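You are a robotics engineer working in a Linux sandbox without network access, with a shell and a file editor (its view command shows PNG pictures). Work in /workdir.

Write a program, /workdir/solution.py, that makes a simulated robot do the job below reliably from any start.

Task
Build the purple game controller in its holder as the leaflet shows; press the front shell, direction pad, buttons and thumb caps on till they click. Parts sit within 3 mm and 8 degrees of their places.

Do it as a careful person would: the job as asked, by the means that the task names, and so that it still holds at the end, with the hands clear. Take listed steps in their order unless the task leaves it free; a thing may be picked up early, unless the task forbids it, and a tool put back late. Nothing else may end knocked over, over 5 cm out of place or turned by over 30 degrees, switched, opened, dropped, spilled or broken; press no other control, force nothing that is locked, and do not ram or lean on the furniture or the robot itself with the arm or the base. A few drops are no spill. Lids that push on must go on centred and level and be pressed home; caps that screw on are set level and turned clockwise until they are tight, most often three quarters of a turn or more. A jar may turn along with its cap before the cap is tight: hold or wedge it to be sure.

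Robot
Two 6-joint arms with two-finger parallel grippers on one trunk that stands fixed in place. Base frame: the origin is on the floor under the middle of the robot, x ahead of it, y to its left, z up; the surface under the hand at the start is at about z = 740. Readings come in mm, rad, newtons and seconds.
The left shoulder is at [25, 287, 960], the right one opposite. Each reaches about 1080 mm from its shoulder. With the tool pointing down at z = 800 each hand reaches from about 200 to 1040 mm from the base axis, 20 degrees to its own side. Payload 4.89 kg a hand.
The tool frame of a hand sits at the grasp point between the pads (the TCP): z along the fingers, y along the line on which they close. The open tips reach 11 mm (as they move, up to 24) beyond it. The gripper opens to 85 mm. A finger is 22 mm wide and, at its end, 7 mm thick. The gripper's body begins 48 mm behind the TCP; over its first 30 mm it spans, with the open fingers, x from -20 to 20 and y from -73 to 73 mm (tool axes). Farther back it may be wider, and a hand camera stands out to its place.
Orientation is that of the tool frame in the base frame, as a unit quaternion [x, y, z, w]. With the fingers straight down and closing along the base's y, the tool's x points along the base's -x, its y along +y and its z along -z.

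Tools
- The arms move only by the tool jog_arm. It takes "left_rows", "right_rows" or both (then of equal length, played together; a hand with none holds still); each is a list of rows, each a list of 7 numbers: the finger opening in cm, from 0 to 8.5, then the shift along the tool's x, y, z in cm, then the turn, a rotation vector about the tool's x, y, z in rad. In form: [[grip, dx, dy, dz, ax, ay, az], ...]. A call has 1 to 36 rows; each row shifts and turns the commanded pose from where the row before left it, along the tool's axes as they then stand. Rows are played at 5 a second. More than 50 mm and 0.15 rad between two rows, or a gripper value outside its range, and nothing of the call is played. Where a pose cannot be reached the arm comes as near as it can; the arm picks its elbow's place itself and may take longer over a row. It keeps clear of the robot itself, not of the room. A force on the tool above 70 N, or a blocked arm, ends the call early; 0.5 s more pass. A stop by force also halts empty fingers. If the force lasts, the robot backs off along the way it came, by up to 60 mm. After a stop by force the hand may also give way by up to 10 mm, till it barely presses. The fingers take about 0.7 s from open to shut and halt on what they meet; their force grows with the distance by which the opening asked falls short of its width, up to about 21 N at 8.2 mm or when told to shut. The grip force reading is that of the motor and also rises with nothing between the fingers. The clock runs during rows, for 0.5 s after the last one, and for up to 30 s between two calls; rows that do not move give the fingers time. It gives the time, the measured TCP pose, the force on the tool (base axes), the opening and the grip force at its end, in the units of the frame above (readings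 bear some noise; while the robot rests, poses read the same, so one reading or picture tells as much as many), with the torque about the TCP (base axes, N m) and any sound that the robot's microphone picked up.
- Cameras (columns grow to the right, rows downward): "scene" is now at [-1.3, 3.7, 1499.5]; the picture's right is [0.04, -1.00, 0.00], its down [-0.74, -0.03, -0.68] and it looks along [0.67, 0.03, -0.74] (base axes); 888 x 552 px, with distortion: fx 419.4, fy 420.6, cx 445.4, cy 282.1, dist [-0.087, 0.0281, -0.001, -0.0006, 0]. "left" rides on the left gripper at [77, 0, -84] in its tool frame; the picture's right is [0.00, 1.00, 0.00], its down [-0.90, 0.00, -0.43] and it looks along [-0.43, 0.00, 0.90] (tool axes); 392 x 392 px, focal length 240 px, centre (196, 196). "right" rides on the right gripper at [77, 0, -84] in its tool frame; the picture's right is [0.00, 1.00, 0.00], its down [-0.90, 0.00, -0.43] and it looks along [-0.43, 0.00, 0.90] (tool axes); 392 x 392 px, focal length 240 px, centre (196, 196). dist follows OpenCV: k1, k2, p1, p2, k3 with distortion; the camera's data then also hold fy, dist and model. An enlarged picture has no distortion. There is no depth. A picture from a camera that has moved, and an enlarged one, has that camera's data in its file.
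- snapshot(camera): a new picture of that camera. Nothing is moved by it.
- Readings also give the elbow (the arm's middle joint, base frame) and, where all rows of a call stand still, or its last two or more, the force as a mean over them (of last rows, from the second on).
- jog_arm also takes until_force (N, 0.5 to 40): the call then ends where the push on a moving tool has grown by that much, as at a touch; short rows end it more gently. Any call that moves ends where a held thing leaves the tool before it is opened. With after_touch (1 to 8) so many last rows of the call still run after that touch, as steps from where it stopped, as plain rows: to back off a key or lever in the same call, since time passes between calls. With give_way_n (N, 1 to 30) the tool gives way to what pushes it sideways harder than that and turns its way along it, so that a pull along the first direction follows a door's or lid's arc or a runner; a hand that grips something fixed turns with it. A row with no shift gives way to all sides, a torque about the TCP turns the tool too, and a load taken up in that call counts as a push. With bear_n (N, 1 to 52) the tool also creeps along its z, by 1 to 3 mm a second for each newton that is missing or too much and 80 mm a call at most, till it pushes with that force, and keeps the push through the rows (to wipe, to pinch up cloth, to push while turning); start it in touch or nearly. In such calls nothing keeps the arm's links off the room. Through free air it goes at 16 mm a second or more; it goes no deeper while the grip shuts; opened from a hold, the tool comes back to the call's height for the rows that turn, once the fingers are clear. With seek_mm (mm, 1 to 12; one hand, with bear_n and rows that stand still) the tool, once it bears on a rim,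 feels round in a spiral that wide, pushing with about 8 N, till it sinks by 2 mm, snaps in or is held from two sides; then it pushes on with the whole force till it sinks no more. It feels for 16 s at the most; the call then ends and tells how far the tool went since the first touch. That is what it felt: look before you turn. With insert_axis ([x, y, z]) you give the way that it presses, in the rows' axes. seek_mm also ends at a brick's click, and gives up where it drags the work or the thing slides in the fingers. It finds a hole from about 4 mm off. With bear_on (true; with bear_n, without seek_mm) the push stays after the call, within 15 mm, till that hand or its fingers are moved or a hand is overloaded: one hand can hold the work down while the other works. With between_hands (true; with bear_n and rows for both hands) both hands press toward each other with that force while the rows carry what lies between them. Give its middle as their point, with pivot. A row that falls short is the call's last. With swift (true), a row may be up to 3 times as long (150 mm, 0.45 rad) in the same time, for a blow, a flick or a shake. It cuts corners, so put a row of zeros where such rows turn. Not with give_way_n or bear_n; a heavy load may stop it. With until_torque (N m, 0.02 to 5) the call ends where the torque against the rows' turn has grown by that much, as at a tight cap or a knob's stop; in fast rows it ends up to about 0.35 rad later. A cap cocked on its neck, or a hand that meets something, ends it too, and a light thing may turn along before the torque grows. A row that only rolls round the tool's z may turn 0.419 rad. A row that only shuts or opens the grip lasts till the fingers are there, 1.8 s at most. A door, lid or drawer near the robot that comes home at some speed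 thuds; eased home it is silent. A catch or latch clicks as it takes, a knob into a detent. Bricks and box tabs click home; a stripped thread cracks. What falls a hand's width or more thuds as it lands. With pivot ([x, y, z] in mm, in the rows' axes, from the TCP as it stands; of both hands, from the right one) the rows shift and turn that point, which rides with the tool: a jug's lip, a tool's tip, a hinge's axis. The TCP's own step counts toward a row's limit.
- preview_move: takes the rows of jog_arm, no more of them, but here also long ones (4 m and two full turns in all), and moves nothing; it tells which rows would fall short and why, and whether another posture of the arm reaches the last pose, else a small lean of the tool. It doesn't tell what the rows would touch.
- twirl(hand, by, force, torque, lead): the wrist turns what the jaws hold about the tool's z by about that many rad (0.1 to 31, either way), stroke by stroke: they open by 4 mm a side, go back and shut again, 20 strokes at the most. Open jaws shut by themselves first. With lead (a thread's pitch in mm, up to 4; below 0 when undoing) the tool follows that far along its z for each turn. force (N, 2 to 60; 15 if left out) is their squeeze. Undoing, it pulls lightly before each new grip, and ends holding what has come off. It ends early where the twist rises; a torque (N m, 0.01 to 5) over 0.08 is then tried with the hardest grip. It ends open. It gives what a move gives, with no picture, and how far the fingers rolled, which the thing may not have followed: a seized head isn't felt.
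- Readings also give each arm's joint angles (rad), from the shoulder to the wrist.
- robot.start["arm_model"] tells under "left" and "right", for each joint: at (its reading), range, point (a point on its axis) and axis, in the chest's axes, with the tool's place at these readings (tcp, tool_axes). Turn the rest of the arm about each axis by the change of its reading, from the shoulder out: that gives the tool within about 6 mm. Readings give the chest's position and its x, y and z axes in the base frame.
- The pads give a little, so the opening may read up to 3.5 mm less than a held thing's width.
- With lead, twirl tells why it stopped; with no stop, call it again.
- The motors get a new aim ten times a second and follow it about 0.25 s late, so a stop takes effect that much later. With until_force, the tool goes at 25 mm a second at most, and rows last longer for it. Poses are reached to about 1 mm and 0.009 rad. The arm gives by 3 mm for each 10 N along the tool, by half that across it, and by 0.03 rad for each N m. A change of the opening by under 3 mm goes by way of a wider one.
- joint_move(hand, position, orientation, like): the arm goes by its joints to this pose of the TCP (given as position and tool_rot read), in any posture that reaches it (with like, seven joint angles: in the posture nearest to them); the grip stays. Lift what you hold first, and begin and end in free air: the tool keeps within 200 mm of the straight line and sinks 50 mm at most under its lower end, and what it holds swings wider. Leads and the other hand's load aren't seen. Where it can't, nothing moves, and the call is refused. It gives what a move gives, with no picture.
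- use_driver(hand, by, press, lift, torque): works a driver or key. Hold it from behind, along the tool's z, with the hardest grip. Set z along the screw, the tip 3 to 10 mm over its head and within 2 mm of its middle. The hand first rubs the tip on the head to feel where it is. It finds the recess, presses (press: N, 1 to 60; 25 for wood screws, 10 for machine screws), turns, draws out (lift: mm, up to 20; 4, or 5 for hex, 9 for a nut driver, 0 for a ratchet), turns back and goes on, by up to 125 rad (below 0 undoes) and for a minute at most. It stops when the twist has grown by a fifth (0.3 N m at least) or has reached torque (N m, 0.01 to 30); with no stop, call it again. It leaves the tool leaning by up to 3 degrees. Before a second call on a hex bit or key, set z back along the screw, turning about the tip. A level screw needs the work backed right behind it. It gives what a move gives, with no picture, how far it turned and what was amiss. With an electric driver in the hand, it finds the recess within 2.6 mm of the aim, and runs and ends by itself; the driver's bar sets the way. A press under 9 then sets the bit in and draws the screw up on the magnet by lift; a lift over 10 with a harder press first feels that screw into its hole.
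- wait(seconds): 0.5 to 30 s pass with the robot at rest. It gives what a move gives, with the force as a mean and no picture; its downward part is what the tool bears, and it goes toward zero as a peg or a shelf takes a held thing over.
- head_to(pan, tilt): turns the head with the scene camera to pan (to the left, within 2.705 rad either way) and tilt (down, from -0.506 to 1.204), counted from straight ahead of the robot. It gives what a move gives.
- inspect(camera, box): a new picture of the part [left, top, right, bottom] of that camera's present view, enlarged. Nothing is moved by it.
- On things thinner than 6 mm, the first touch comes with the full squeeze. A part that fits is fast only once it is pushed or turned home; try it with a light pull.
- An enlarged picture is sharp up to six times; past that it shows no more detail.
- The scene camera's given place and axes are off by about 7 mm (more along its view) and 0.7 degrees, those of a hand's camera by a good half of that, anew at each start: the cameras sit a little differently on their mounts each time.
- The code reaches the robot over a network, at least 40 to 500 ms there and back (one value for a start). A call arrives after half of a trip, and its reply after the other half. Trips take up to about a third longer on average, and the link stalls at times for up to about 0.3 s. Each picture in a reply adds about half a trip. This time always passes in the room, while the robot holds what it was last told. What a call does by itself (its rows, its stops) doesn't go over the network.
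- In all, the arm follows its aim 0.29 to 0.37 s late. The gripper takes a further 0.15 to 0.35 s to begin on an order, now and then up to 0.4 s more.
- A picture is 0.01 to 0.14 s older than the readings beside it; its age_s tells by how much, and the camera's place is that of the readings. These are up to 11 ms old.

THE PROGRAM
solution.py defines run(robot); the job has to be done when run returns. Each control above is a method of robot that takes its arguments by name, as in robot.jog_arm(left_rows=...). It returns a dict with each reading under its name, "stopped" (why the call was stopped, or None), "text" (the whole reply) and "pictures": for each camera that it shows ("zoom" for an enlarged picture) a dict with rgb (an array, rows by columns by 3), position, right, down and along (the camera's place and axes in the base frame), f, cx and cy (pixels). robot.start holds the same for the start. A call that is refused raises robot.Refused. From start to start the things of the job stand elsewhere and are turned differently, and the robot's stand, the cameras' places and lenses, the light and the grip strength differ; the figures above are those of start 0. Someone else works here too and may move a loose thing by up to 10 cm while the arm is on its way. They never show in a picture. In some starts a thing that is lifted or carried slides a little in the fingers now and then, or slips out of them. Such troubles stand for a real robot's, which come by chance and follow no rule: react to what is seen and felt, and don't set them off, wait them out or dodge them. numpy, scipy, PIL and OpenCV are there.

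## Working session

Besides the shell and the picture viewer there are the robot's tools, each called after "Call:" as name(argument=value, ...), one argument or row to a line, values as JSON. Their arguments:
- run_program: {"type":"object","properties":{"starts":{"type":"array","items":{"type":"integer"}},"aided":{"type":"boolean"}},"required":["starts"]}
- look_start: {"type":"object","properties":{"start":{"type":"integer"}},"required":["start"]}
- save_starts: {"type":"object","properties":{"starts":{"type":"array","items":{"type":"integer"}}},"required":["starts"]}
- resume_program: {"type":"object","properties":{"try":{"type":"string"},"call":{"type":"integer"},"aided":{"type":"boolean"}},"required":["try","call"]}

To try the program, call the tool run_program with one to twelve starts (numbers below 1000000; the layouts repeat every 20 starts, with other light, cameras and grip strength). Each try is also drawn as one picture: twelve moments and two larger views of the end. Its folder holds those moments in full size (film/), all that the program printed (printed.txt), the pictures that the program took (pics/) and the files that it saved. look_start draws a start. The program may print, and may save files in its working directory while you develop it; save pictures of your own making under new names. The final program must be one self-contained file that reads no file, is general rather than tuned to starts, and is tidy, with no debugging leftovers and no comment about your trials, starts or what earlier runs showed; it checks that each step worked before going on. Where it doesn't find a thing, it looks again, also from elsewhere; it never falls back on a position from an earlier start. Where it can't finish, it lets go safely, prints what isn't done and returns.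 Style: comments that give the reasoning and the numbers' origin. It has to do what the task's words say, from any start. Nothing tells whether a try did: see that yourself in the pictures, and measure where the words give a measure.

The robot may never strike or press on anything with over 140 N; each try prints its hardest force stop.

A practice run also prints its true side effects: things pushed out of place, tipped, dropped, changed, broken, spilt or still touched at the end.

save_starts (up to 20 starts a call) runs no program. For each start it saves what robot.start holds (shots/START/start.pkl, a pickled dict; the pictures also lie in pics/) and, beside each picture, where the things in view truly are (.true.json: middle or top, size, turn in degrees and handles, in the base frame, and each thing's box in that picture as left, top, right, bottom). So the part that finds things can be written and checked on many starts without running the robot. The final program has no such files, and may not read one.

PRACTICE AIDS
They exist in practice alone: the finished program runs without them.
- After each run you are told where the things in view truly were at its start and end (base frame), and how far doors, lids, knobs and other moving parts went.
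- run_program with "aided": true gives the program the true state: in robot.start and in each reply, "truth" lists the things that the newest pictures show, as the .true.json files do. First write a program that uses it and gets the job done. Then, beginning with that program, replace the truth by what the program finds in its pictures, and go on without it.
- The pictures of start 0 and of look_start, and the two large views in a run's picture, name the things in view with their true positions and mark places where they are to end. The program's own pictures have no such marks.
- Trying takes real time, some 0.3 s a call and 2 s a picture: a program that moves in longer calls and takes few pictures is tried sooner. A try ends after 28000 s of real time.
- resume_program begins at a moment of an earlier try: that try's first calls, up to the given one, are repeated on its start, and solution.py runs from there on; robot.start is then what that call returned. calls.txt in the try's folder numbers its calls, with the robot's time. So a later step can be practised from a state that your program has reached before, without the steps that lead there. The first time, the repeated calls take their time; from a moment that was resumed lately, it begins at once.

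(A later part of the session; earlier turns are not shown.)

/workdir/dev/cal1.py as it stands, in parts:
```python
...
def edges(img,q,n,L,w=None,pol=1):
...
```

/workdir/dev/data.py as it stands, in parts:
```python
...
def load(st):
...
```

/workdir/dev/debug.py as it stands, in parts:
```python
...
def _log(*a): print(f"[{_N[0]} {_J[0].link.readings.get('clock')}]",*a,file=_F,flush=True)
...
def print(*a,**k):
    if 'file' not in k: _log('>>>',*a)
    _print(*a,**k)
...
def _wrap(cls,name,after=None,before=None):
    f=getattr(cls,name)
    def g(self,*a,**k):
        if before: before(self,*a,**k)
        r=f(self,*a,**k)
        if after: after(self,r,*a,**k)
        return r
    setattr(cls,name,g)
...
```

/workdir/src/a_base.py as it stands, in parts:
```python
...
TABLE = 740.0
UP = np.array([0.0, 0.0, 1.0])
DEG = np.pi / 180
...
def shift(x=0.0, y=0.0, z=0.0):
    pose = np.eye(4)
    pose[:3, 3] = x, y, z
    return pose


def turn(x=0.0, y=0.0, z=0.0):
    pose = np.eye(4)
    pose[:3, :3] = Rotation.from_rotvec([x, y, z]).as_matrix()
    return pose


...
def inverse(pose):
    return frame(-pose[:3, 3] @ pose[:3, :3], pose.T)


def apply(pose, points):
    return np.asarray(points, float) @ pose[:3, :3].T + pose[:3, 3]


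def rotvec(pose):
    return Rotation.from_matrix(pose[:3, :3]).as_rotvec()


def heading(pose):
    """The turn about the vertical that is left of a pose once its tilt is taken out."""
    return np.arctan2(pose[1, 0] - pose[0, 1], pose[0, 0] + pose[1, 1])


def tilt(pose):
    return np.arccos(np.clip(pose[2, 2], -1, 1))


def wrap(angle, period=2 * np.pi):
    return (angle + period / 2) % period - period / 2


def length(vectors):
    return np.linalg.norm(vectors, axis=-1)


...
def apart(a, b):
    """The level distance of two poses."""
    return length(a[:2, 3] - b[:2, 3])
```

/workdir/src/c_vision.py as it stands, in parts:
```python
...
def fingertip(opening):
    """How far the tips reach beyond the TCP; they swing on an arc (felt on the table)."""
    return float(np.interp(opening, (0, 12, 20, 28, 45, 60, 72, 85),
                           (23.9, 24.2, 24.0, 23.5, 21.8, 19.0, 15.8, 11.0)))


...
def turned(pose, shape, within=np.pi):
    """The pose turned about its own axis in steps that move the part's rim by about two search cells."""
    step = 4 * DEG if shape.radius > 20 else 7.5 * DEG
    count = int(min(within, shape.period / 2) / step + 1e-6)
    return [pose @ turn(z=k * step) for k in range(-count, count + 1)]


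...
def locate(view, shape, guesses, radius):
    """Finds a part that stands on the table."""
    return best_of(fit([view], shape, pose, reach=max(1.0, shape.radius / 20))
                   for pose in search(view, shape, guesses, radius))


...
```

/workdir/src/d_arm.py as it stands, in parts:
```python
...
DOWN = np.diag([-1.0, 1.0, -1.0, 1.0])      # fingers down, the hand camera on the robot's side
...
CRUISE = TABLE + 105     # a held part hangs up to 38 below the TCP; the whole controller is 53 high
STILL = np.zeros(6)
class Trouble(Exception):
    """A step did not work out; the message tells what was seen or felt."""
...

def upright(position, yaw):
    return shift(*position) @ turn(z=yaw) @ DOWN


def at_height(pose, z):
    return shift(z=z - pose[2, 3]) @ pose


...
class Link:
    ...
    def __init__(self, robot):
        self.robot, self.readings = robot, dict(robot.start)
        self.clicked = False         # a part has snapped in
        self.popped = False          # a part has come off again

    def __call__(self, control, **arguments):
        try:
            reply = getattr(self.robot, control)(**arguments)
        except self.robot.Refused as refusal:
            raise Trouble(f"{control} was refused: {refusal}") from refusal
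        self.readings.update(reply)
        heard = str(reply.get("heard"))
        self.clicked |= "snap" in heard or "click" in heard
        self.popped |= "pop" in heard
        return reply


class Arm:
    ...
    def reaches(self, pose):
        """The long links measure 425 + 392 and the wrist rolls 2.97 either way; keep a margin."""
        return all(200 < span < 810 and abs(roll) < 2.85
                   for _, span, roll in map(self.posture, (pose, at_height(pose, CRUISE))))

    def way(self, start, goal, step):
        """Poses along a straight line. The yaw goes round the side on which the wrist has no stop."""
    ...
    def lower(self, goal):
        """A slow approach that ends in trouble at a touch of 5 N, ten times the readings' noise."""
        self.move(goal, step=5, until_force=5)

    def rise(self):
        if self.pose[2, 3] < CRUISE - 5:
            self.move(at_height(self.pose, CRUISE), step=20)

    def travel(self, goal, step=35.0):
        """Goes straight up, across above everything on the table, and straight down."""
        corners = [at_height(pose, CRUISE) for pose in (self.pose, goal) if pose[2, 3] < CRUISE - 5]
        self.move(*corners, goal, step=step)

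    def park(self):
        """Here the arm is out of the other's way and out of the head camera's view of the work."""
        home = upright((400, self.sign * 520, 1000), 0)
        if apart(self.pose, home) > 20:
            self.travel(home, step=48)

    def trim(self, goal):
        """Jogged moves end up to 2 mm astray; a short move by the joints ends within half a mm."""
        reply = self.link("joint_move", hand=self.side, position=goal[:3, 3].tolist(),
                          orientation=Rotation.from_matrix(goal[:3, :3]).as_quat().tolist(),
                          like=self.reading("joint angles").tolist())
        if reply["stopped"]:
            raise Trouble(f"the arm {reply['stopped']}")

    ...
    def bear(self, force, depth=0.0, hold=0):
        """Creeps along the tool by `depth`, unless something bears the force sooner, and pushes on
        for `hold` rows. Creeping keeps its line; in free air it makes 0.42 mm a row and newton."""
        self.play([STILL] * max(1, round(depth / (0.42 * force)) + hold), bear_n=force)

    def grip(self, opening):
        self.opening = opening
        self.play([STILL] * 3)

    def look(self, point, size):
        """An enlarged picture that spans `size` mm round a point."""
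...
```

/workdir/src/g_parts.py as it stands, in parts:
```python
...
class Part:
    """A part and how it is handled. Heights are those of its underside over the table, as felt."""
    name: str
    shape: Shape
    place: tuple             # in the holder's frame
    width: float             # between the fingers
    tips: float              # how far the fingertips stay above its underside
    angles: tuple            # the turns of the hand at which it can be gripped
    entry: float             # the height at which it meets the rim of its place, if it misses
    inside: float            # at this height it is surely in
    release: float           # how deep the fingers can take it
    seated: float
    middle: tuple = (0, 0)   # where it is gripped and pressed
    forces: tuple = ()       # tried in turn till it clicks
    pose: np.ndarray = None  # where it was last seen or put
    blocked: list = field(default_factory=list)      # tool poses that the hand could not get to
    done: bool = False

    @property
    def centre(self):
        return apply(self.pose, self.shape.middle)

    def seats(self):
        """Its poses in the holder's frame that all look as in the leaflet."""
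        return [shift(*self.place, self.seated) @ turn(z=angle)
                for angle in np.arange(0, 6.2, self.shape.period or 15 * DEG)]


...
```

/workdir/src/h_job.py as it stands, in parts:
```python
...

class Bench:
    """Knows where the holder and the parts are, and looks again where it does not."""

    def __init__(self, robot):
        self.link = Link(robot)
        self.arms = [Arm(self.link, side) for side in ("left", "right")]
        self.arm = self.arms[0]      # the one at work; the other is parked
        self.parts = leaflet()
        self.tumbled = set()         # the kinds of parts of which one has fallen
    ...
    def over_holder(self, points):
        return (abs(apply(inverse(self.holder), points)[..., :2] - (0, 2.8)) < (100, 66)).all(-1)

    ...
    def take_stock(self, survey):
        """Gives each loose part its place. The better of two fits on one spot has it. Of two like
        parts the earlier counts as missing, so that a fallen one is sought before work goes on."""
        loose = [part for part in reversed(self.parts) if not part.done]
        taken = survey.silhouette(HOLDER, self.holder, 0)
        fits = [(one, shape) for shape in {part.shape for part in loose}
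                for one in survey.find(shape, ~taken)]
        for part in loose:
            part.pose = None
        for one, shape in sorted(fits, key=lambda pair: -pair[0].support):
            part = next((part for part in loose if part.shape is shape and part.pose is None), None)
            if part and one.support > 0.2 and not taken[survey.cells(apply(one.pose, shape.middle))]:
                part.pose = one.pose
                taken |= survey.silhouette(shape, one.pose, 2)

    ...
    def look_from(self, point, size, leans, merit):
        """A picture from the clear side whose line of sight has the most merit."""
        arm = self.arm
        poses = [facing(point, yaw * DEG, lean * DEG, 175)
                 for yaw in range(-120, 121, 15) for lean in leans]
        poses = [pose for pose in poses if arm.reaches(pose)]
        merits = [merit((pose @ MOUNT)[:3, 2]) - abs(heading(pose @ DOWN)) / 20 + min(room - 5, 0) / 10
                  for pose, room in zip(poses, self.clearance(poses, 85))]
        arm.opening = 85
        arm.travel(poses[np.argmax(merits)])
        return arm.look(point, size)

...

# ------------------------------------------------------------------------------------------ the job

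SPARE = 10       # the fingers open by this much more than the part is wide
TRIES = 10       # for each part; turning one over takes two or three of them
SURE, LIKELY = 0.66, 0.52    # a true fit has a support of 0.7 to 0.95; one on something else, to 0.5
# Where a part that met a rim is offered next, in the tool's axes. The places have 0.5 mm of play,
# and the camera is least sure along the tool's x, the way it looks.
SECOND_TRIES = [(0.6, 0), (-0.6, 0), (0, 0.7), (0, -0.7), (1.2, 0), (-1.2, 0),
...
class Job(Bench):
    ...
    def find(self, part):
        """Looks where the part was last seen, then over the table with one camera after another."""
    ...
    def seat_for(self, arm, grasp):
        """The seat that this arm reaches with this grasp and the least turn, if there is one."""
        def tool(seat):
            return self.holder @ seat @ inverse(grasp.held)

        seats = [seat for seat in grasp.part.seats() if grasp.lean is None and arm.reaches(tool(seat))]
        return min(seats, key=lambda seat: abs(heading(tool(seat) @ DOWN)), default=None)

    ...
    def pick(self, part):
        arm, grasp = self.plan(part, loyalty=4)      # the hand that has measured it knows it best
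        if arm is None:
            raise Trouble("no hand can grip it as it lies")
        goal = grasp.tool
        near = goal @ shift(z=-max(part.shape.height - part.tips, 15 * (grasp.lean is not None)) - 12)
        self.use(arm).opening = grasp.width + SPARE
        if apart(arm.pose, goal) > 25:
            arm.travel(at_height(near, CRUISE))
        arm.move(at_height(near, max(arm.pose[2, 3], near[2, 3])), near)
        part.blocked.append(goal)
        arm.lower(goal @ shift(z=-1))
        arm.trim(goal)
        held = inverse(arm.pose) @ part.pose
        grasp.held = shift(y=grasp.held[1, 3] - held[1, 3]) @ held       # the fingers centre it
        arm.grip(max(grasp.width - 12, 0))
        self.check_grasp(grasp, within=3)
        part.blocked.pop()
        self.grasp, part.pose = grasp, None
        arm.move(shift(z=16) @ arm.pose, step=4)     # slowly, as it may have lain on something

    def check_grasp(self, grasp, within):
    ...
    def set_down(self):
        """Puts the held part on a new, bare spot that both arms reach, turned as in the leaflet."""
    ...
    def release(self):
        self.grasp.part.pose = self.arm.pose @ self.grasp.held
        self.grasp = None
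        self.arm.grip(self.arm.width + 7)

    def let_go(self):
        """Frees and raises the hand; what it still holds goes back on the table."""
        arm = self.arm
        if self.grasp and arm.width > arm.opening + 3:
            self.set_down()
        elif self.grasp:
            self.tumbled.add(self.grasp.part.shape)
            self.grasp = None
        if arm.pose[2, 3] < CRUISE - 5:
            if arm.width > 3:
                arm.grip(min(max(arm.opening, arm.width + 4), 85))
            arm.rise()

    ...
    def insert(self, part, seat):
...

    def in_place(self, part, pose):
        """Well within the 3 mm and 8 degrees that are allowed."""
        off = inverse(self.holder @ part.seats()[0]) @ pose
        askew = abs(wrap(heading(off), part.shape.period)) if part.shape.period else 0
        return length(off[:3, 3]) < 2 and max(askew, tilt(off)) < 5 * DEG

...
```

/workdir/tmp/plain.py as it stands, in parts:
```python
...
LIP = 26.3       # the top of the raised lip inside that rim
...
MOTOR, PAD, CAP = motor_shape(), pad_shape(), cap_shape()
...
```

```bash
cd /workdir; grep -n -B12 -A22 "pop" runs/019_start56/log.txt | cut -c1-200; echo ------; grep -n -B3 -A45 "left the tool" runs/019_start55/log.txt | cut -c1-220
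```

```text
46-[113 177.2] plan front shell right yaw -25 room [-1.] 
47-[116 185.5] measure locate 0.96 [ 809.76 -219.14  740.  ] yaw 155.1 tilt 0.0
48-[116 185.5] measure locate_propped 0.98 [ 809.54 -219.2   740.31] yaw 155.1 tilt 0.5
49-[116 185.5] plan front shell right yaw -25 room [-1.] 
50-[121 192.4] check_grasp3 fit 0.95 d(tool) [-0.38 -0.01 -0.03] [ 0.  -0.   0.1]
51-[124 199.0] check_grasp0 fit 0.77 d(tool) [ 0.03  0.07 -0.02] [ 0. -0.  0.]
52-[125 199.0] check_holder fit 0.19 d(tool) [ 0.14 -0.06 -0.  ] [ 0. -0.  0.]
53-[130 206.7] bear 3 [ 0.    0.55 23.97] yaw 0.3 tilt 0.0 [0.3 0.3 1.8]
54-[130 206.7] release [746.38   0.06 764.29] yaw -89.5 tilt 0.0 [0.3 0.3 1.8]
55-[137 218.7] bear 3 [-0.25 12.36 39.49] yaw -180.0 tilt 0.3 [ 0.4 -0.5  3.4]
56-[138 220.5] HEARD snap
57-[138 220.5] bear 7 [ 0.05 12.09 38.59] yaw -179.8 tilt 0.1 [-2.5 -1.2  5.8]
58:[139 222.1] HEARD pop
59-[139 222.1] >>> front shell: done
60-[144 230.7] bear 3 [-0.48 12.06 38.69] yaw -179.8 tilt 0.1 [-0.9 -0.9  3.7]
61-[145 232.5] HEARD snap
62-[145 232.5] bear 7 [-0.45 12.19 38.69] yaw -179.8 tilt 0.1 [-2.5 -1.8  8.2]
63-[146 234.1] >>> pressing the front shell on again: done
64-[146 234.1] plan direction pad right yaw 77 room [6.] 
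65-[148 236.2] measure locate 0.91 [768.11 136.61 740.  ] yaw -13.6 tilt 0.0
66-[148 236.2] plan direction pad right yaw 76 room [6.2] 
67-[153 242.6] check_grasp3 fit 0.72 d(tool) [ 0.09  0.03 -0.01] [ 0.  0. -0.]
68-[156 248.4] check_grasp0 fit 0.76 d(tool) [ 0.02 -0.04 -0.01] [ 0.   0.  -0.1]
69-[157 248.4] check_holder fit 0.85 d(tool) [ 0.12 -0.26  0.  ] [ 0.  -0.  -0.1]
70-[161 255.3] bear 3 [-48.96  24.08  32.29] yaw -0.2 tilt 0.0 [-0.4  0.7  0.5]
71-[161 255.3] release [769.59  48.87 772.62] yaw -90.0 tilt 0.0 [-0.4  0.7  0.5]
72-[168 267.5] HEARD snap
73-[168 267.5] bear 2 [-49.25  23.94  42.87] yaw 89.5 tilt 0.3 [ 0.9 -0.1  0.3]
74-[169 269.3] bear 5 [-49.25  23.94  42.77] yaw 89.5 tilt 0.3 [-1.4 -0.5  6. ]
75-[170 270.7] >>> direction pad: done
76-[170 270.7] plan white button right yaw -0 room [5.79] 
77-[172 272.9] measure locate 0.96 [655.62  40.82 740.  ] yaw -0.0 tilt 0.0
78-[172 272.9] plan white button right yaw -0 room [5.] 
79-[177 279.4] check_grasp3 fit 0.65 d(tool) [0.05 0.51 0.  ] [ 0. -0. -0.]
80-[180 284.3] check_grasp0 fit 0.71 d(tool) [0.26 0.14 0.  ] [0. 0. 0.]
------
67-[161 268.1] measure locate 0.87 [479.7  -41.57 740.  ] yaw 27.0 tilt 0.0
68-[161 268.1] plan direction pad right yaw 27 room [47.46] 
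69-[166 275.1] check_grasp3 fit 0.69 d(tool) [-0.04 -0.06 -0.01] [-0.   0.  -0.1]
70:[168 280.8] STOP stopped in row 12 (right hand): the held thing left the tool; the comm [656.7 -49.  843.9]
71:[168 280.8] >>> direction pad: the arm stopped in row 12 (right hand): the held thing left the tool; the commanded pose is now the measured one
72-[179 284.3] stock {'direction pad': (555, -43), 'white button': (535, -121), 'yellow button': (499, -238), 'pink button': (537, -5), 'teal button': (652, -278), 'orange button': (650, 96), 'left thumb cap': (550, 43),
73-[183 299.3] examine locate_fallen 0.91 [556.35 -44.18 739.88] yaw 16.0 tilt 0.1
74-[185 304.9] examine either_end_up 0.89 [556.33 -44.17 740.05] yaw 16.0 tilt 0.3
75-[185 304.9] examine fit 0.89 [556.32 -44.2  740.  ] yaw 16.0 tilt 0.0
76-[185 304.9] plan direction pad right yaw -74 room [2.] 
77-[191 317.4] check_grasp3 fit 0.70 d(tool) [-0.08 -0.06  0.  ] [0.  0.  0.6]
78-[194 323.4] check_grasp0 fit 0.71 d(tool) [ 0.07 -0.03 -0.  ] [-0.   0.  -0.2]
79-[195 323.4] check_holder fit 0.84 d(tool) [ 0.29  0.   -0.  ] [-0.  -0.  -0.1]
80-[200 332.5] bear 3 [-49.14  24.25  32.33] yaw 179.9 tilt 0.0 [ 0.1 -0.3  1.2]
81-[200 332.5] release [668.82 -51.15 772.9 ] yaw 90.2 tilt 0.0 [ 0.1 -0.3  1.2]
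82-[207 345.6] HEARD snap
83-[207 345.6] bear 2 [-49.35  23.57  42.53] yaw 90.0 tilt 0.2 [-1.4  0.2  3.2]
84-[208 347.5] bear 5 [-49.35  23.57  42.53] yaw 90.0 tilt 0.2 [-0.7 -0.1  5.2]
85-[209 348.9] >>> direction pad: done
86-[209 348.9] plan white button right yaw 0 room [33.] 
87-[211 351.5] measure locate 0.99 [ 536.48 -121.98  740.  ] yaw 0.0 tilt 0.0
88-[211 351.5] plan white button right yaw 0 room [32.] 
89-[216 358.8] check_grasp3 fit 0.79 d(tool) [0.27 0.44 0.  ] [ 0.  0. -0.]
90-[219 364.2] check_grasp0 fit 0.80 d(tool) [ 0.08 -0.    0.  ] [ 0.  0. -0.]
91-[220 364.2] check_holder fit 0.87 d(tool) [-0.03 -0.23 -0.  ] [ 0. -0. -0.]
92-[225 373.0] bear 3 [-0.1  30.1  34.91] yaw 89.7 tilt 0.0 [-0.5  0.2  0.5]
93-[225 373.0] release [ 675.   -100.36  775.49] yaw 0.1 tilt 0.0 [-0.5  0.2  0.5]
94-[232 385.7] HEARD snap
95-[232 385.7] bear 2 [ 0.14 29.8  42.42] yaw 89.5 tilt 0.2 [-0.1 -1.1  2.5]
96-[233 387.6] bear 5 [ 0.14 29.8  42.32] yaw 89.5 tilt 0.2 [-0.6 -0.4  5.1]
97-[234 389.1] >>> white button: done
98-[234 389.1] plan yellow button right yaw 0 room [32.76] 
99-[236 392.1] measure locate 0.99 [ 501.01 -238.2   740.  ] yaw -0.0 tilt 0.0
100-[236 392.1] plan yellow button right yaw -0 room [31.76] 
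101-[241 399.2] check_grasp3 fit 0.90 d(tool) [-0.69 -0.18  0.  ] [-0. -0. -0.]
102-[244 405.0] check_grasp0 fit 0.85 d(tool) [-0.04  0.    0.  ] [-0.  0. -0.]
103-[245 405.0] check_holder fit 0.82 d(tool) [ 0.4   0.16 -0.  ] [0. 0. 0.]
104-[250 413.6] bear 3 [36.66 24.11 34.7 ] yaw 89.7 tilt 0.0 [0.3 0.1 0.5]
105-[250 413.6] release [ 668.85 -137.01  775.29] yaw 0.0 tilt 0.0 [0.3 0.1 0.5]
106-[257 426.2] HEARD snap
107-[257 426.2] bear 2 [36.45 23.86 42.5 ] yaw 89.4 tilt 0.2 [-0.2 -1.4  2.2]
108-[258 428.1] bear 5 [36.45 23.86 42.4 ] yaw 89.4 tilt 0.2 [-0.2 -0.6  5.1]
109-[259 429.6] >>> yellow button: done
110-[259 429.6] plan pink button right yaw 30 room [14.39] 
111-[261 432.4] measure locate 0.98 [538.83  -6.16 740.  ] yaw 0.0 tilt 0.0
112-[261 432.4] plan pink button right yaw 0 room [7.6] 
113-[266 440.4] check_grasp3 fit 0.84 d(tool) [ 0.03 -0.06  0.01] [-0. -0. -0.]
114-[269 446.3] check_grasp0 fit 0.76 d(tool) [0.07 0.53 0.  ] [ 0.  0. -0.]
115-[270 446.3] check_holder fit 0.69 d(tool) [-0.11 -0.16  0.  ] [0.  0.  0.1]
116-[275 454.9] bear 3 [49.   11.87 34.49] yaw 90.2 tilt 0.0 [ 0.   1.1 -0.2]
```

```bash
cd /workdir && cat dev/stats.py; head -40 runs/019_start40/log.txt | cut -c1-200
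```

```text
import sys,re,glob,collections,numpy as np
S=collections.defaultdict(list); tries=collections.Counter()
for f in sorted(sum((glob.glob(f'runs/{p}_*/log.txt') for p in sys.argv[1:]),[])):
    part=None; nb=0
    for l in open(f):
        m=re.search(r'\] plan (.*) (left|right) yaw',l)
        if m: part=m.group(1).split()[-1]; nb=0
        m=re.search(r'\] (\w+) (fit|locate|locate_propped) ([\d.]+) d\(tool\) \[([^\]]*)\] \[([^\]]*)\]',l)
        if m: S[m.group(1),m.group(2),part].append([float(m.group(3))]+[float(x) for x in m.group(4).split()+m.group(5).split()])
        if re.search(r'\] bear 3 ',l) and 'HELD' in l+'HELD':
            nb+=1
            z=float(re.search(r'bear 3 \[([^\]]*)\]',l).group(1).split()[2])
            if nb>1 and not (part=='shell' and z>35) and not(part=='cap' and z>48): print(f,part,l.strip()[:90])
for k in sorted(S):
    a=np.array(S[k]); print(k,len(a),'support',np.sort(a[:,0])[:3],np.median(a[:,0]),'mean',a[:,1:3].mean(0).round(2),'sd',a[:,1:3].std(0).round(2),'yaw sd',a[:,6].std().round(1))
[25 26.5] calib [796.12 -49.47 740.26] yaw -89.8 tilt 0.1 0.92 [0.7  3.19 2.06]
[38 48.7] calib [796.23 -49.78 740.19] yaw -90.0 tilt 0.1 0.84 [-3.71  1.28 -3.57]
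[38 48.7] stock {'left motor': (906, 192), 'right motor': (762, 183), 'battery': (574, 214), 'board': (629, -241), 'front shell': (827, -258), 'direction pad': (635, 57), 'white button': (674, 1), 'ye
[38 48.7] >>> finding the holder: done
[38 48.7] plan left motor left yaw -0 room [16.12] 
[40 58.0] measure locate 0.80 [906.73 192.7  740.  ] yaw 150.3 tilt 0.0
[40 58.0] plan left motor left yaw 0 room [16.12] 
[45 64.3] check_grasp3 fit 0.76 d(tool) [0.13 0.05 0.  ] [-0. -0.  0.]
[48 70.8] check_grasp0 fit 0.83 d(tool) [-0.01  0.02 -0.  ] [-0.  -0.  -0.2]
[49 70.8] check_holder fit 0.89 d(tool) [ 0.02  0.26 -0.  ] [-0. -0. -0.]
[53 77.7] bear 3 [-64.91 -28.91  12.23] yaw 0.1 tilt 0.0 [ 0.5 -0.3 -0.4]
[53 77.7] release [767.09  14.98 752.4 ] yaw -89.9 tilt 0.0 [ 0.5 -0.3 -0.4]
[56 81.0] check_seated locate 0.74 d(tool) [ 0.4   0.33 -0.  ] [-0.  -0.  -3.8]
[56 81.0] >>> left motor: done
[56 81.0] plan right motor left yaw 6 room [36.12] 
[58 85.2] measure locate 0.82 [762.3  183.35 740.  ] yaw 172.8 tilt 0.0
[58 85.2] plan right motor left yaw -7 room [32.8] 
[63 91.7] check_grasp3 fit 0.83 d(tool) [ 0.18 -0.05 -0.  ] [-0.   0.  -0.2]
[66 97.6] check_grasp0 fit 0.80 d(tool) [ 0.01  0.   -0.01] [-0.   0.   0.1]
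[67 97.6] check_holder fit 0.77 d(tool) [ 0.17 -0.2   0.  ] [-0. -0.  0.]
[71 104.5] bear 3 [ 65.13 -29.12  12.04] yaw 0.2 tilt 0.0 [0.5 0.1 0.4]
[71 104.5] release [ 767.09 -115.22  752.31] yaw -89.9 tilt 0.0 [0.5 0.1 0.4]
[74 107.8] check_seated locate 0.81 d(tool) [ 0.55 -0.26  0.  ] [-0.  -0.   0.8]
[74 107.8] >>> right motor: done
[74 107.8] plan battery left yaw 60 room [90.48] 
[76 111.3] measure locate 0.86 [573.44 213.77 740.  ] yaw -30.1 tilt 0.0
[76 111.3] plan battery left yaw 60 room [90.67] 
[81 117.2] check_grasp3 fit 0.73 d(tool) [-0.16  0.06  0.01] [ 0. -0. -0.]
[84 123.9] check_grasp0 fit 0.77 d(tool) [ 0.03 -0.01  0.01] [-0.   0.   0.1]
[85 123.9] check_holder fit 0.74 d(tool) [-0.23  0.12 -0.  ] [-0.   0.   0.1]
[90 131.4] bear 3 [-0.2  18.35 13.21] yaw -0.1 tilt 0.0 [-0.7  0.5  4.5]
[92 132.3] check_grasp1 fit 0.83 d(tool) [-0.04 -0.04 -0.01] [ 0. -0.  0.]
[94 135.3] bear 3 [-0.15 17.71  8.71] yaw -0.1 tilt 0.0 [ 0.8 -0.8 -0.5]
[94 135.3] release [814.17 -49.85 748.89] yaw -90.2 tilt 0.0 [ 0.8 -0.8 -0.5]
[97 138.8] check_seated locate 0.79 d(tool) [0.47 0.11 0.  ] [-0.   0.   0.4]
[97 138.8] >>> battery: done
[97 138.8] plan board right yaw -76 room [23.3] 
[100 146.6] measure locate 0.95 [ 628.2  -240.21  740.  ] yaw -165.7 tilt 0.0
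[100 146.6] measure locate_propped 0.95 [ 628.18 -240.22  739.99] yaw -165.6 tilt 0.3
[100 146.6] plan board right yaw -76 room [23.5] 
```

```bash
cd /workdir && grep -h HEARD runs/01[5-9]*/log.txt | cut -d']' -f2 | sort | uniq -c; for r in runs/019*; do echo $r; grep -B8 "motor: done" $r/log.txt | grep -E "plan|release|check_seated|check_grasp" | cut -c1-150; done; python3 dev/stats.py 019
```

```text
      1  HEARD pop
    145  HEARD snap
     11  HEARD thud
runs/019_start40
[40 58.0] plan left motor left yaw 0 room [16.12] 
[45 64.3] check_grasp3 fit 0.76 d(tool) [0.13 0.05 0.  ] [-0. -0.  0.]
[48 70.8] check_grasp0 fit 0.83 d(tool) [-0.01  0.02 -0.  ] [-0.  -0.  -0.2]
[53 77.7] release [767.09  14.98 752.4 ] yaw -89.9 tilt 0.0 [ 0.5 -0.3 -0.4]
[56 81.0] check_seated locate 0.74 d(tool) [ 0.4   0.33 -0.  ] [-0.  -0.  -3.8]
[58 85.2] plan right motor left yaw -7 room [32.8] 
[63 91.7] check_grasp3 fit 0.83 d(tool) [ 0.18 -0.05 -0.  ] [-0.   0.  -0.2]
[66 97.6] check_grasp0 fit 0.80 d(tool) [ 0.01  0.   -0.01] [-0.   0.   0.1]
[71 104.5] release [ 767.09 -115.22  752.31] yaw -89.9 tilt 0.0 [0.5 0.1 0.4]
[74 107.8] check_seated locate 0.81 d(tool) [ 0.55 -0.26  0.  ] [-0.  -0.   0.8]
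runs/019_start47
[40 75.2] plan left motor left yaw 3 room [23.59] 
[45 83.3] check_grasp3 fit 0.78 d(tool) [-0.97  0.14 -0.02] [ 0.   0.  -0.3]
[48 91.0] check_grasp0 fit 0.82 d(tool) [ 0.01 -0.04 -0.01] [ 0.   0.  -0.3]
[54 101.2] release [665.48 -34.25 753.73] yaw -89.9 tilt 0.0 [-0.1  0.2 -0.4]
[57 105.1] check_seated locate 0.86 d(tool) [ 0.06 -0.59  0.01] [ 0.  -0.   0.4]
[59 110.5] plan right motor left yaw 7 room [14.99] 
[64 118.8] check_grasp3 fit 0.90 d(tool) [-0.15  0.02 -0.01] [-0.  0.  0.]
[67 128.1] check_grasp0 fit 0.86 d(tool) [0.26 0.   0.  ] [-0.  -0.  12.9]
[73 138.7] release [ 666.1  -164.06  752.91] yaw -89.9 tilt 0.0 [ 0.3 -0.1 -1.2]
[76 142.6] check_seated locate 0.79 d(tool) [-0.55 -0.62  0.01] [-0.  -0.   0.1]
runs/019_start55
[53 87.6] plan left motor left yaw -52 room [12.79] 
[58 95.0] check_grasp3 fit 0.82 d(tool) [ 0.17 -0.07 -0.02] [0.  0.  0.3]
[61 100.8] check_grasp0 fit 0.84 d(tool) [ 0.02 -0.   -0.02] [ 0.   0.  -0.1]
[67 110.2] release [616.33 -35.74 753.13] yaw -89.7 tilt 0.0 [ 0.2  0.5 -0.3]
[70 113.8] check_seated locate 0.77 d(tool) [-0.06 -0.18  0.  ] [ 0.  -0.  -3.2]
[72 117.0] plan right motor left yaw -8 room [32.76] 
[77 124.6] check_grasp3 fit 0.73 d(tool) [-0.81 -0.11 -0.02] [0.  0.  0.1]
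[80 132.2] check_grasp0 fit 0.73 d(tool) [ 0.04  0.08 -0.01] [ 0.   0.  -0.3]
[86 141.7] release [ 616.43 -165.49  753.03] yaw -89.6 tilt 0.0 [-0.5  0.3 -0.2]
[89 145.3] check_seated locate 0.82 d(tool) [-0.27  0.59 -0.  ] [-0.  -0.  -3.8]
runs/019_start56
[40 60.6] plan left motor left yaw -6 room [53.06] 
[45 67.4] check_grasp3 fit 0.85 d(tool) [-0.08  0.   -0.01] [-0.   0.  -0.2]
[48 74.8] check_grasp0 fit 0.85 d(tool) [ 0.02  0.01 -0.01] [-0.   0.  -0.1]
[54 83.2] release [717.3   64.95 752.53] yaw -89.8 tilt 0.0 [-0.2 -1.2 -0.3]
[57 86.6] check_seated locate 0.81 d(tool) [ 0.01 -0.19 -0.  ] [ 0.  -0.   3.2]
[59 90.3] plan right motor left yaw -65 room [11.59] 
[64 97.2] check_grasp3 fit 0.83 d(tool) [-0.44  0.03 -0.01] [ 0.  0. -0.]
[67 105.6] check_grasp0 fit 0.81 d(tool) [ 0.    0.   -0.01] [ 0.   0.  -0.2]
[72 112.7] release [716.96 -64.73 753.52] yaw -89.8 tilt 0.0 [-0.1  0.5 -0.2]
[75 115.9] check_seated locate 0.80 d(tool) [ 0.78  0.13 -0.  ] [-0.  -0.  -4.6]
runs/019_start40/log.txt battery [94 135.3] bear 3 [-0.15 17.71  8.71] yaw -0.1 tilt 0.0 [ 0.8 -0.8 -0.5]
runs/019_start55/log.txt board [131 217.3] bear 3 [-0.01 18.87 19.82] yaw 0.1 tilt 0.0 [-0.6 -1.   2.3]
('check_grasp0', 'fit', 'battery') 4 support [0.77 0.84 0.86] 0.85 mean [0.03 0.01] sd [0.   0.02] yaw sd 0.1
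('check_grasp0', 'fit', 'board') 4 support [0.68 0.84 0.86] 0.85 mean [0.07 0.03] sd [0.05 0.04] yaw sd 0.0
('check_grasp0', 'fit', 'button') 20 support [0.57 0.6  0.6 ] 0.76 mean [-0.03 -0.01] sd [0.13 0.23] yaw sd 0.0
('check_grasp0', 'fit', 'cap') 8 support [0.8 0.8 0.8] 0.815 mean [0.06 0.  ] sd [0.05 0.02] yaw sd 0.0
('check_grasp0', 'fit', 'motor') 8 support [0.73 0.8  0.81] 0.825 mean [0.04 0.01] sd [0.08 0.03] yaw sd 4.3
('check_grasp0', 'fit', 'pad') 4 support [0.66 0.7  0.71] 0.705 mean [-0.03 -0.08] sd [0.09 0.06] yaw sd 0.1
('check_grasp0', 'fit', 'shell') 4 support [0.71 0.77 0.77] 0.77 mean [0.01 0.02] sd [0.04 0.03] yaw sd 0.0
('check_grasp1', 'fit', 'battery') 1 support [0.83] 0.83 mean [-0.04 -0.04] sd [0. 0.] yaw sd 0.0
('check_grasp1', 'fit', 'board') 1 support [0.64] 0.64 mean [0. 0.] sd [0. 0.] yaw sd 0.0
('check_grasp3', 'fit', 'battery') 4 support [0.73 0.8  0.82] 0.81 mean [-0.47  0.07] sd [0.55 0.04] yaw sd 0.2
('check_grasp3', 'fit', 'board') 4 support [0.85 0.86 0.89] 0.875 mean [ 0.   -0.01] sd [0.21 0.07] yaw sd 0.3
('check_grasp3', 'fit', 'button') 20 support [0.6  0.65 0.65] 0.79 mean [0.03 0.01] sd [0.3 0.3] yaw sd 0.0
('check_grasp3', 'fit', 'cap') 8 support [0.75 0.77 0.78] 0.79 mean [-0.1   0.05] sd [0.22 0.1 ] yaw sd 0.0
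('check_grasp3', 'fit', 'motor') 8 support [0.73 0.76 0.78] 0.825 mean [-0.25  0.  ] sd [0.42 0.07] yaw sd 0.2
('check_grasp3', 'fit', 'pad') 5 support [0.63 0.68 0.69] 0.69 mean [-0.31  0.02] sd [0.38 0.07] yaw sd 0.3
('check_grasp3', 'fit', 'shell') 4 support [0.94 0.95 0.97] 0.96 mean [-0.16  0.04] sd [0.49 0.07] yaw sd 0.2
('check_holder', 'fit', 'battery') 4 support [0.68 0.74 0.77] 0.755 mean [-0.09  0.03] sd [0.31 0.22] yaw sd 0.0
('check_holder', 'fit', 'board') 4 support [0.31 0.33 0.61] 0.47 mean [ 0.3  -0.01] sd [0.15 0.34] yaw sd 0.1
('check_holder', 'fit', 'button') 20 support [0.66 0.66 0.68] 0.795 mean [ 0.07 -0.02] sd [0.21 0.2 ] yaw sd 0.1
('check_holder', 'fit', 'cap') 8 support [0.59 0.63 0.65] 0.66 mean [-0.16  0.2 ] sd [0.2  0.41] yaw sd 0.0
('check_holder', 'fit', 'motor') 8 support [0.59 0.77 0.85] 0.865 mean [-0.    0.02] sd [0.32 0.35] yaw sd 0.1
('check_holder', 'fit', 'pad') 4 support [0.84 0.84 0.84] 0.84 mean [ 0.03 -0.1 ] sd [0.21 0.13] yaw sd 0.0
('check_holder', 'fit', 'shell') 4 support [0.08 0.08 0.13] 0.10500000000000001 mean [-0.26  0.08] sd [0.44 0.14] yaw sd 0.0
('check_seated', 'locate', 'battery') 4 support [0.78 0.79 0.93] 0.8600000000000001 mean [-0.12 -0.1 ] sd [0.48 0.27] yaw sd 0.3
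('check_seated', 'locate', 'board') 4 support [0.83 0.88 0.89] 0.885 mean [ 0.06 -0.12] sd [0.39 0.22] yaw sd 0.1
('check_seated', 'locate', 'motor') 8 support [0.74 0.77 0.79] 0.805 mean [ 0.12 -0.1 ] sd [0.41 0.4 ] yaw sd 2.7
```

```bash
cd /workdir && python3 - <<'E'
import pickle,sys
sys.path.insert(0,'tmp')
d=pickle.load(open('runs/018_start2/drop.pkl','rb'))
print(type(d), d.keys() if isinstance(d,dict) else len(d))
t=d['truth'] if isinstance(d,dict) else d[0]
for x in t: print(x)
E
cat dev/drop.py; cat dev/t18.py
```

```text
<class 'dict'> dict_keys(['truth', 'tiles', 'views', 'correction', 'holder'])
{'name': 'rumble motor', 'centre': [804.0, 52.0, 752.0], 'size': [22.0, 21.0, 25.0], 'yaw': -129.0, 'tilt': 0, 'foot_top_z': [740.0, 765.0]}
{'name': 'rumble motor', 'centre': [432.0, -43.0, 752.0], 'size': [22.0, 21.0, 25.0], 'yaw': 57.0, 'tilt': 0, 'foot_top_z': [740.0, 765.0]}
{'name': 'battery pack', 'centre': [458.0, 408.0, 744.0], 'size': [44.0, 28.0, 9.0], 'yaw': 84.0, 'tilt': 180, 'foot_top_z': [740.0, 749.0]}
{'name': 'stick board', 'centre': [508.0, 145.0, 750.0], 'size': [112.0, 42.0, 20.0], 'yaw': -110.0, 'tilt': 0, 'foot_top_z': [740.0, 760.0]}
{'name': 'purple front shell', 'centre': [750.0, -175.0, 748.0], 'size': [165.0, 103.0, 16.0], 'yaw': 107.0, 'tilt': 0, 'foot_top_z': [740.0, 756.0]}
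{'name': 'white thumb cap', 'centre': [698.0, 215.0, 749.0], 'size': [20.0, 20.0, 19.0], 'yaw': -13.0, 'tilt': 90, 'foot_top_z': [736.0, 763.0]}
{'name': 'white thumb cap', 'centre': [529.0, 247.0, 749.0], 'size': [20.0, 20.0, 19.0], 'yaw': -90.0, 'tilt': 0, 'foot_top_z': [740.0, 759.0]}
{'name': 'direction pad', 'centre': [345.0, 61.0, 747.0], 'size': [28.0, 28.0, 14.0], 'yaw': -89.0, 'tilt': 0, 'foot_top_z': [740.0, 754.0]}
{'name': 'orange face button', 'centre': [575.0, 198.0, 746.0], 'size': [12.0, 12.0, 14.0], 'yaw': -42.0, 'tilt': 90, 'foot_top_z': [740.0, 753.0]}
{'name': 'teal face button', 'centre': [445.0, -110.0, 747.0], 'size': [12.0, 12.0, 14.0], 'yaw': 154.0, 'tilt': 180, 'foot_top_z': [740.0, 754.0]}
{'name': 'pink face button', 'centre': [746.0, 351.0, 746.0], 'size': [12.0, 12.0, 14.0], 'yaw': -33.0, 'tilt': 90, 'foot_top_z': [738.0, 755.0]}
{'name': 'yellow face button', 'centre': [625.0, 215.0, 747.0], 'size': [12.0, 12.0, 14.0], 'yaw': -138.0, 'tilt': 180, 'foot_top_z': [740.0, 754.0]}
{'name': 'white face button', 'centre': [430.0, 330.0, 747.0], 'size': [12.0, 12.0, 14.0], 'yaw': -75.0, 'tilt': 0, 'foot_top_z': [740.0, 754.0]}
{'name': 'dust washer', 'centre': [631.0, 405.0, 761.0], 'size': [38.0, 36.0, 2.0], 'yaw': -90.0, 'tilt': 0, 'foot_top_z': [760.0, 762.0]}
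{'name': 'arcade stick case', 'centre': [695.0, 590.0, 783.0], 'size': [260.0, 170.0, 87.0], 'yaw': -90.0, 'tilt': 0, 'foot_top_z': [740.0, 827.0]}
{'name': 'shaft cover', 'centre': [695.0, 405.0, 764.0], 'size': [13.0, 13.0, 33.0], 'yaw': -90.0, 'tilt': 0, 'foot_top_z': [748.0, 781.0]}

def run(robot):
    job=Job(robot); job.get_bearings(); rng=np.random.default_rng(int(abs(robot.start['left_position'][0])*10))
    spots=np.array(list(itertools.product(range(420,760,10),range(-330,331,10),[TABLE]))); used=[]
    for part in job.parts:
        if part.shape.radius>50 or part.pose is None: continue
        try:
            job.pick(part); arm=job.arm
            m=np.minimum(job.survey.room(spots),60)+rng.uniform(0,5,len(spots))+np.minimum(arm.sign*spots[:,1]+100,0)
            for u in used: m+=np.minimum(length(spots-u)-80,0)
            s=spots[m.argmax()]; used.append(s)
            lean=rng.uniform(45,75)*DEG if part.shape not in (BATTERY,PAD) else 100*DEG
            g=upright(s+(0,0,55 if lean<1 else 85 if lean<1.5 else 130),0)
            arm.travel(at_height(g,TABLE+130)); arm.move(at_height(g,TABLE+130)@turn(y=lean),g@turn(y=lean)); job.release(); arm.move(at_height(arm.pose,TABLE+130),at_height(g,TABLE+130))
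        except Trouble as t:
            print(part.name,t); job.grasp=None; job.arm.grip(85); job.arm.rise()
    job.arm.park(); job.link('wait',seconds=5)
    T=job.link('snapshot',camera='scene')['truth']; T=T['things'] if isinstance(T,dict) else T
    tiles=photograph_table(job.link); out=dict(truth=T,tiles=[t.__dict__ for t in tiles],views=[],correction=job.correction,holder=job.holder)
    for t in T:
        if not any(k in t['name'] for k in ('motor','battery','thumb','direction','face button')): continue
        c=np.array(t['centre']); print(t['name'],c,t['tilt'])
        if c[2]<740 or not 330<c[0]<900 or abs(c[1])>420: continue
        arm=job.use(job.arms[0] if c[1]>-150 else job.arms[1]); arm.opening=60; vs=[]
        try:
            for yaw in (-40,40):
                arm.travel(upright((c[0],c[1],CRUISE),yaw*DEG)); vs.append(arm.look(c,80).__dict__)
            out['views'].append((t,vs))
        except Trouble as e: print(e)
    pickle.dump(out,open('drop.pkl','wb')); job.arm.park()
from views import *
from multiprocessing import Pool
SH={'button':BUTTONS['white'],'cap':CAP,'motor':MOTOR,'pad':PAD,'pack':BATTERY}
def job(a):
    st,t,vs=a; k=t['name'].split()[-1]; sh=SH[k]; V=[mk(x) for x in vs]; t0=time.time()
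    f=locate_fallen(V,sh,[np.array([*t['centre'][:2],TABLE+sh.height/2])+(3,-3,0)])
    g=either_end_up(V,sh,f.pose)
    o=best_of(fit(V,sh,q,FREE) for v in V for q in search(v,sh,turned(g.pose@shift(z=sh.height)@turn(x=np.pi),sh),2))
    return f"{k} {st} {t['tilt']} -> {tilt(g.pose)/DEG:.0f} rough {f.support:.2f} best {g.support:.2f} other {o.support*(o.count/g.count)**.15:.2f} {length(apply(g.pose,sh.middle)-t['centre']):.1f}mm {time.time()-t0:.0f}s"
if __name__=='__main__':
    A=[(st,t,vs) for st in (2,6,12,16) for t,vs in pickle.load(open(f'/workdir/runs/018_start{st}/drop.pkl','rb'))['views']]
    R=sorted(Pool(2).map(job,A))
    for i in range(0,len(R),2): print(' | '.join(R[i:i+2]))
```

```bash
cd /workdir && cp -r src tmp/src_v2a && python3 - <<'E'
import re
def sub(path, old, new, count=1):
    s=open(path).read()
    assert s.count(old)>=1, (path, old)
    assert count!=1 or s.count(old)==1, (path, old, s.count(old))
    open(path,'w').write(s.replace(old,new))

sub('src/d_arm.py','''        self.clicked = False         # a part has snapped in
        self.popped = False          # a part has come off again
''','''        self.part = None             # the part at work, to which a click is put down
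        self.pops = 0                # how often something has come off again
''')
sub('src/d_arm.py','''        self.clicked |= "snap" in heard or "click" in heard
        self.popped |= "pop" in heard
''','''        self.pops += heard.count("pop")
        if self.part:
            self.part.clicks += heard.count("snap") + heard.count("click")
''')
sub('src/d_arm.py','''def upright(position''','''class Hopeless(Exception):
    """Further tries would not help."""


def upright(position''')
sub('src/g_parts.py','''    done: bool = False
''','''    missed: int = 0          # searches of the whole table that did not find it
    clicks: int = 0
    done: bool = False
''')
s=open('src/h_job.py').read()
i=s.index('# ------------------------------------------------------------------------------------------ the job')
open('src/h_bench.py','w').write(s[:i]); open('src/i_job.py','w').write(s[i:])
import os; os.remove('src/h_job.py')
sub('src/i_job.py','''SPARE = 10       # the fingers open by this much more than the part is wide
''','')
sub('src/i_job.py','''SURE, LIKELY = 0.66, 0.52    # a true fit has a support of 0.7 to 0.95; one on something else, to 0.5
''','')
sub('src/h_bench.py','''class Bench:''','''SPARE = 10                   # the fingers open by this much more than the part is wide
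SURE, LIKELY = 0.66, 0.52    # a true fit has a support of 0.7 to 0.95; one on something else, to 0.5


class Bench:''')
s=open('src/i_job.py').read()
i=s.index('    def in_place(self, part, pose):')
s=s[:i]+'''    def askew(self, part):
        """How far a part is turned from the nearest of its seats."""
        period = part.shape.period
        return wrap(heading(inverse(self.holder) @ part.pose), period) if period else 0.0

    def sunk(self, part):
        """Whether it lies in its place, well within the 3 mm and 8 degrees that are allowed. Only a
        motor can be turned there."""
        off = inverse(self.holder @ part.seats()[0]) @ part.pose
        askew = 0 if part.shape is MOTOR else abs(self.askew(part))
        return length(off[:3, 3]) < 2 and max(askew, tilt(off)) < 5 * DEG

    def check_seated(self, part):
        arm, pose = self.arm, self.holder @ part.seats()[0]
        if apart(arm.pose, pose) > 25:
            arm.travel(upright((*pose[:2, 3], CRUISE), 0))
        view = arm.look(apply(pose, part.shape.middle), 2 * part.shape.radius + 25)
        seen = locate(view, part.shape, turned(pose, part.shape), 4)
        part.pose = seen.pose if seen.support > LIKELY else pose
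        if seen.support < LIKELY or not self.sunk(part):
            raise Trouble("it does not sit in its place")

    def straighten(self, part):
        """Turns a motor that has twisted as it dropped into its ring. The shell's lip keeps the
        fingers to the top 2 mm of its can; that is enough to turn it."""
        arm, askew = self.arm, np.clip(self.askew(part), -1.6, 1.6)
        goal = upright((*part.pose[:2, 3], TABLE + LIP + fingertip(part.width)), askew / 2)
        arm.opening = part.width + 7
        arm.travel(shift(z=20) @ goal)
        arm.lower(shift(z=2) @ goal)
        arm.trim(goal)
        arm.grip(part.width - 12)
        arm.trim(arm.pose @ turn(z=askew))
        arm.grip(part.width + 7)
        arm.rise()

    def press(self, part, known_clicks=0, harder=1.0):
        """Presses with the shut fingertips, harder step by step, and tells whether the part has
        clicked. The height at which they bear tells whether it is down."""
        arm, self.link.part = self.arm, part
        top = apply(self.holder @ part.seats()[0], (*part.middle, part.shape.height))
        yaw = np.clip(heading(arm.pose @ DOWN), -1.6, 1.6)
        # On the shell the fingers stand crosswise: lengthwise they would wedge between the caps.
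        if part is self.front:
            top = apply(self.holder, (0, 12, top[2] - TABLE))
            yaw += wrap(heading(self.holder) - yaw, np.pi)
        above = upright(top + (fingertip(0) + 6) * UP, yaw)
        arm.rise()
        arm.opening = 0
        arm.travel(at_height(above, TABLE + 92))
        arm.grip(0)
        arm.lower(above)
        arm.trim(above)
        for number, force in enumerate(part.forces):
            arm.bear(force * (harder if number else 1), depth=0 if number else 6, hold=5)
            proud = arm.pose[2, 3] - fingertip(0) - top[2]
            if number and part.clicks > known_clicks or not -3 < proud < 4.5:
                break
        arm.rise()
        if not -2 < proud < 2.4:
            raise Trouble(f"the fingertips bear {proud:+.1f} mm from where its top should be")
        return part.clicks > known_clicks

    def mend(self):
        """After a pop, presses on what may have come off till something clicks again: first on
        the front shell, then on the other parts, the latest first. Tells whether all is fast."""
        if self.link.pops:
            fixed = [part for part in self.parts if part.clicks and part.forces]
            any(self.press(part, part.clicks) for part in fixed[:1] + fixed[:0:-1])
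            self.link.pops -= 1
        return not self.link.pops

    def fit_part(self, part):
        """One try. What has clicked is never pulled at. What is nowhere to be seen may have dropped
        into its place; the check at the end tells."""
        if not self.mend():
            return False
        self.link.part = part
        if not part.clicks and self.find(part) and not self.sunk(part):
            self.pick(part)
            seat = self.seat_for(self.arm, self.grasp)
            if seat is None:         # it had fallen over, or this arm cannot take it there
                self.set_down()
                return False
            self.insert(part, seat)
        if part.forces:
            if not any(self.press(part, harder=harder) for harder in (1, 1.2, 1.5)):
                raise Trouble("it has not clicked")
        else:
            for _ in range(4):
                self.check_seated(part)
                if abs(self.askew(part)) < 5 * DEG:
                    break
                self.straighten(part)
            else:
                raise Trouble("it cannot be turned straight")
        part.pose, part.done = self.holder @ part.seats()[0], True
        return True

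    def persist(self, name, step, *arguments):
        """Tries a step till it has worked. A picture that shows nothing of use makes the sums fail;
        that too is worth another try."""
        for _ in range(TRIES):
            try:
                self.let_go()
                if step(*arguments):
                    print(f"{name}: done")
                    return
            except (Trouble, ValueError, cv2.error) as trouble:
                print(f"{name}: {trouble}")
        raise Hopeless(f"{name}: not done in {TRIES} tries")

    def build(self):
        self.persist("finding the holder", self.get_bearings)
        for part in self.parts:
            self.persist(part.name, self.fit_part, part)
        self.persist("making sure that nothing has come off", self.mend)

    def withdraw(self):
        self.arm.park()
        return True


def run(robot):
    job = Job(robot)
    try:
        job.build()
    except Hopeless as reason:
        print(f"Stopped. {reason}.")
        print("Not fitted:", ", ".join(part.name for part in job.parts if not part.done) or "nothing")
    finally:
        with suppress(Hopeless):
            job.persist("taking the hands away", job.withdraw)
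'''
open('src/i_job.py','w').write(s)
sub('src/i_job.py','''        part.pose = None
        return False

    def confirm''','''        part.pose, part.missed = None, part.missed + 1
        if part.missed > 2:
            raise Hopeless(f"{part.name}: nowhere to be seen")
        return False

    def confirm''')
sub('src/i_job.py','''        arm.lower(goal @ shift(z=-1))
        arm.trim(goal)
        held''','''        try:
            arm.lower(goal @ shift(z=-1))
        except Touch:                # beside a part in a hollow the tips stop early; 3 mm of it will do
            top = apply(part.pose, part.shape.edges["at"])[:, 2].max()
            tips = apply(arm.pose, fingertip(arm.opening) * UP)[2]
            if tips > top - 3 or not self.over_holder(part.centre):
                raise
            goal = arm.pose @ shift(z=-1)
        arm.trim(goal)
        held''')
sub('src/i_job.py','''            self.tumbled.add(self.grasp.part.shape)
            self.grasp = None
''','''            self.tumbled.add(self.grasp.part.shape)
            self.grasp = None
            self.link("wait", seconds=3)             # what has fallen may still be rolling
''')
sub('src/i_job.py','''        self.arm.grip(self.arm.width + 7)
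''','''        width = self.arm.width
        self.arm.grip(width + 1.5)
        self.arm.grip(width + 7)
''')
sub('src/h_bench.py','''        poses = [pose for pose in poses if arm.reaches(pose)]
''','''        poses = [pose for pose in poses if arm.reaches(pose)]
        if not poses:
            raise Trouble("it lies out of reach")
''')
E
cat > dev/slip.py <<'E'


# ---- SLIP INJECTION (practice only)
SLIP_P=0.35; SLIP_ONLY=None; SLIP_WHERE=(0.15,1.0)
_rng=[None]; _dropped=set(); _TR=[None]
def _truth(j,tag,part):
    T=j.link('snapshot',camera='scene').get('truth')
    if T is None: return
    T=T['things'] if isinstance(T,dict) else T
    key={'battery':'battery','board':'stick board'}.get(part.name) or part.name.replace('left ','').replace('right ','').replace(' button',' face button')
    _log('TRUTH',tag,[(t['centre'],t['yaw'],t['tilt']) for t in T if key in t['name']])
_insert=Job.insert
def _slipping(self,part,seat):
    if _rng[0] is None: _rng[0]=np.random.default_rng(int(abs(self.link.robot.start['left_position'][0]*10+self.link.robot.start['right_force'][0]*1e5)))
    rng=_rng[0]; arm=self.arm
    first=part not in _dropped; _dropped.add(part)
    if first and rng.random()<SLIP_P and (not SLIP_ONLY or any(k in part.name for k in SLIP_ONLY)):
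        poses=[arm.pose]
        for g in (at_height(arm.pose,CRUISE),at_height(self.holder@seat@inverse(self.grasp.held),CRUISE)): poses+=arm.way(poses[-1],g,25)
        rows=[np.r_[o[:3,3],rotvec(o)] for o in (inverse(a)@b for a,b in zip(poses,poses[1:]))]
        k=int(rng.uniform(*SLIP_WHERE)*len(rows)); n=len(rows); rows=(rows+[STILL]*4)[:k+4]
        R=[[float(v) for v in ((arm.opening if i<k else min(self.grasp.width+9,85))/10,*r[:3]/10,*r[3:])] for i,r in enumerate(rows)]
        for f in range(0,len(R),36): self.link('jog_arm',**{f'{arm.side}_rows':R[f:f+36]})
        arm.grip(arm.opening)
        raise Trouble(f'INJECTED slip at row {k}/{n}')
    return _insert(self,part,seat)
Job.insert=_slipping
_wrap(Bench,'look_over_table',lambda s,r,arm: arm is None and _truth(s,'survey',s.link.part))
_persist=Job.persist
def _goon(self,name,step,*a):
    try: _persist(self,name,step,*a)
    except Hopeless as h:
        print('FAILED',h)
        if not (a and self.front.done): raise
        self.parts=[p for p in self.parts if p is not a[0]]
Job.persist=_goon
E
./build.sh dev/debug.py dev/slip.py
```

```text
(no output)
```

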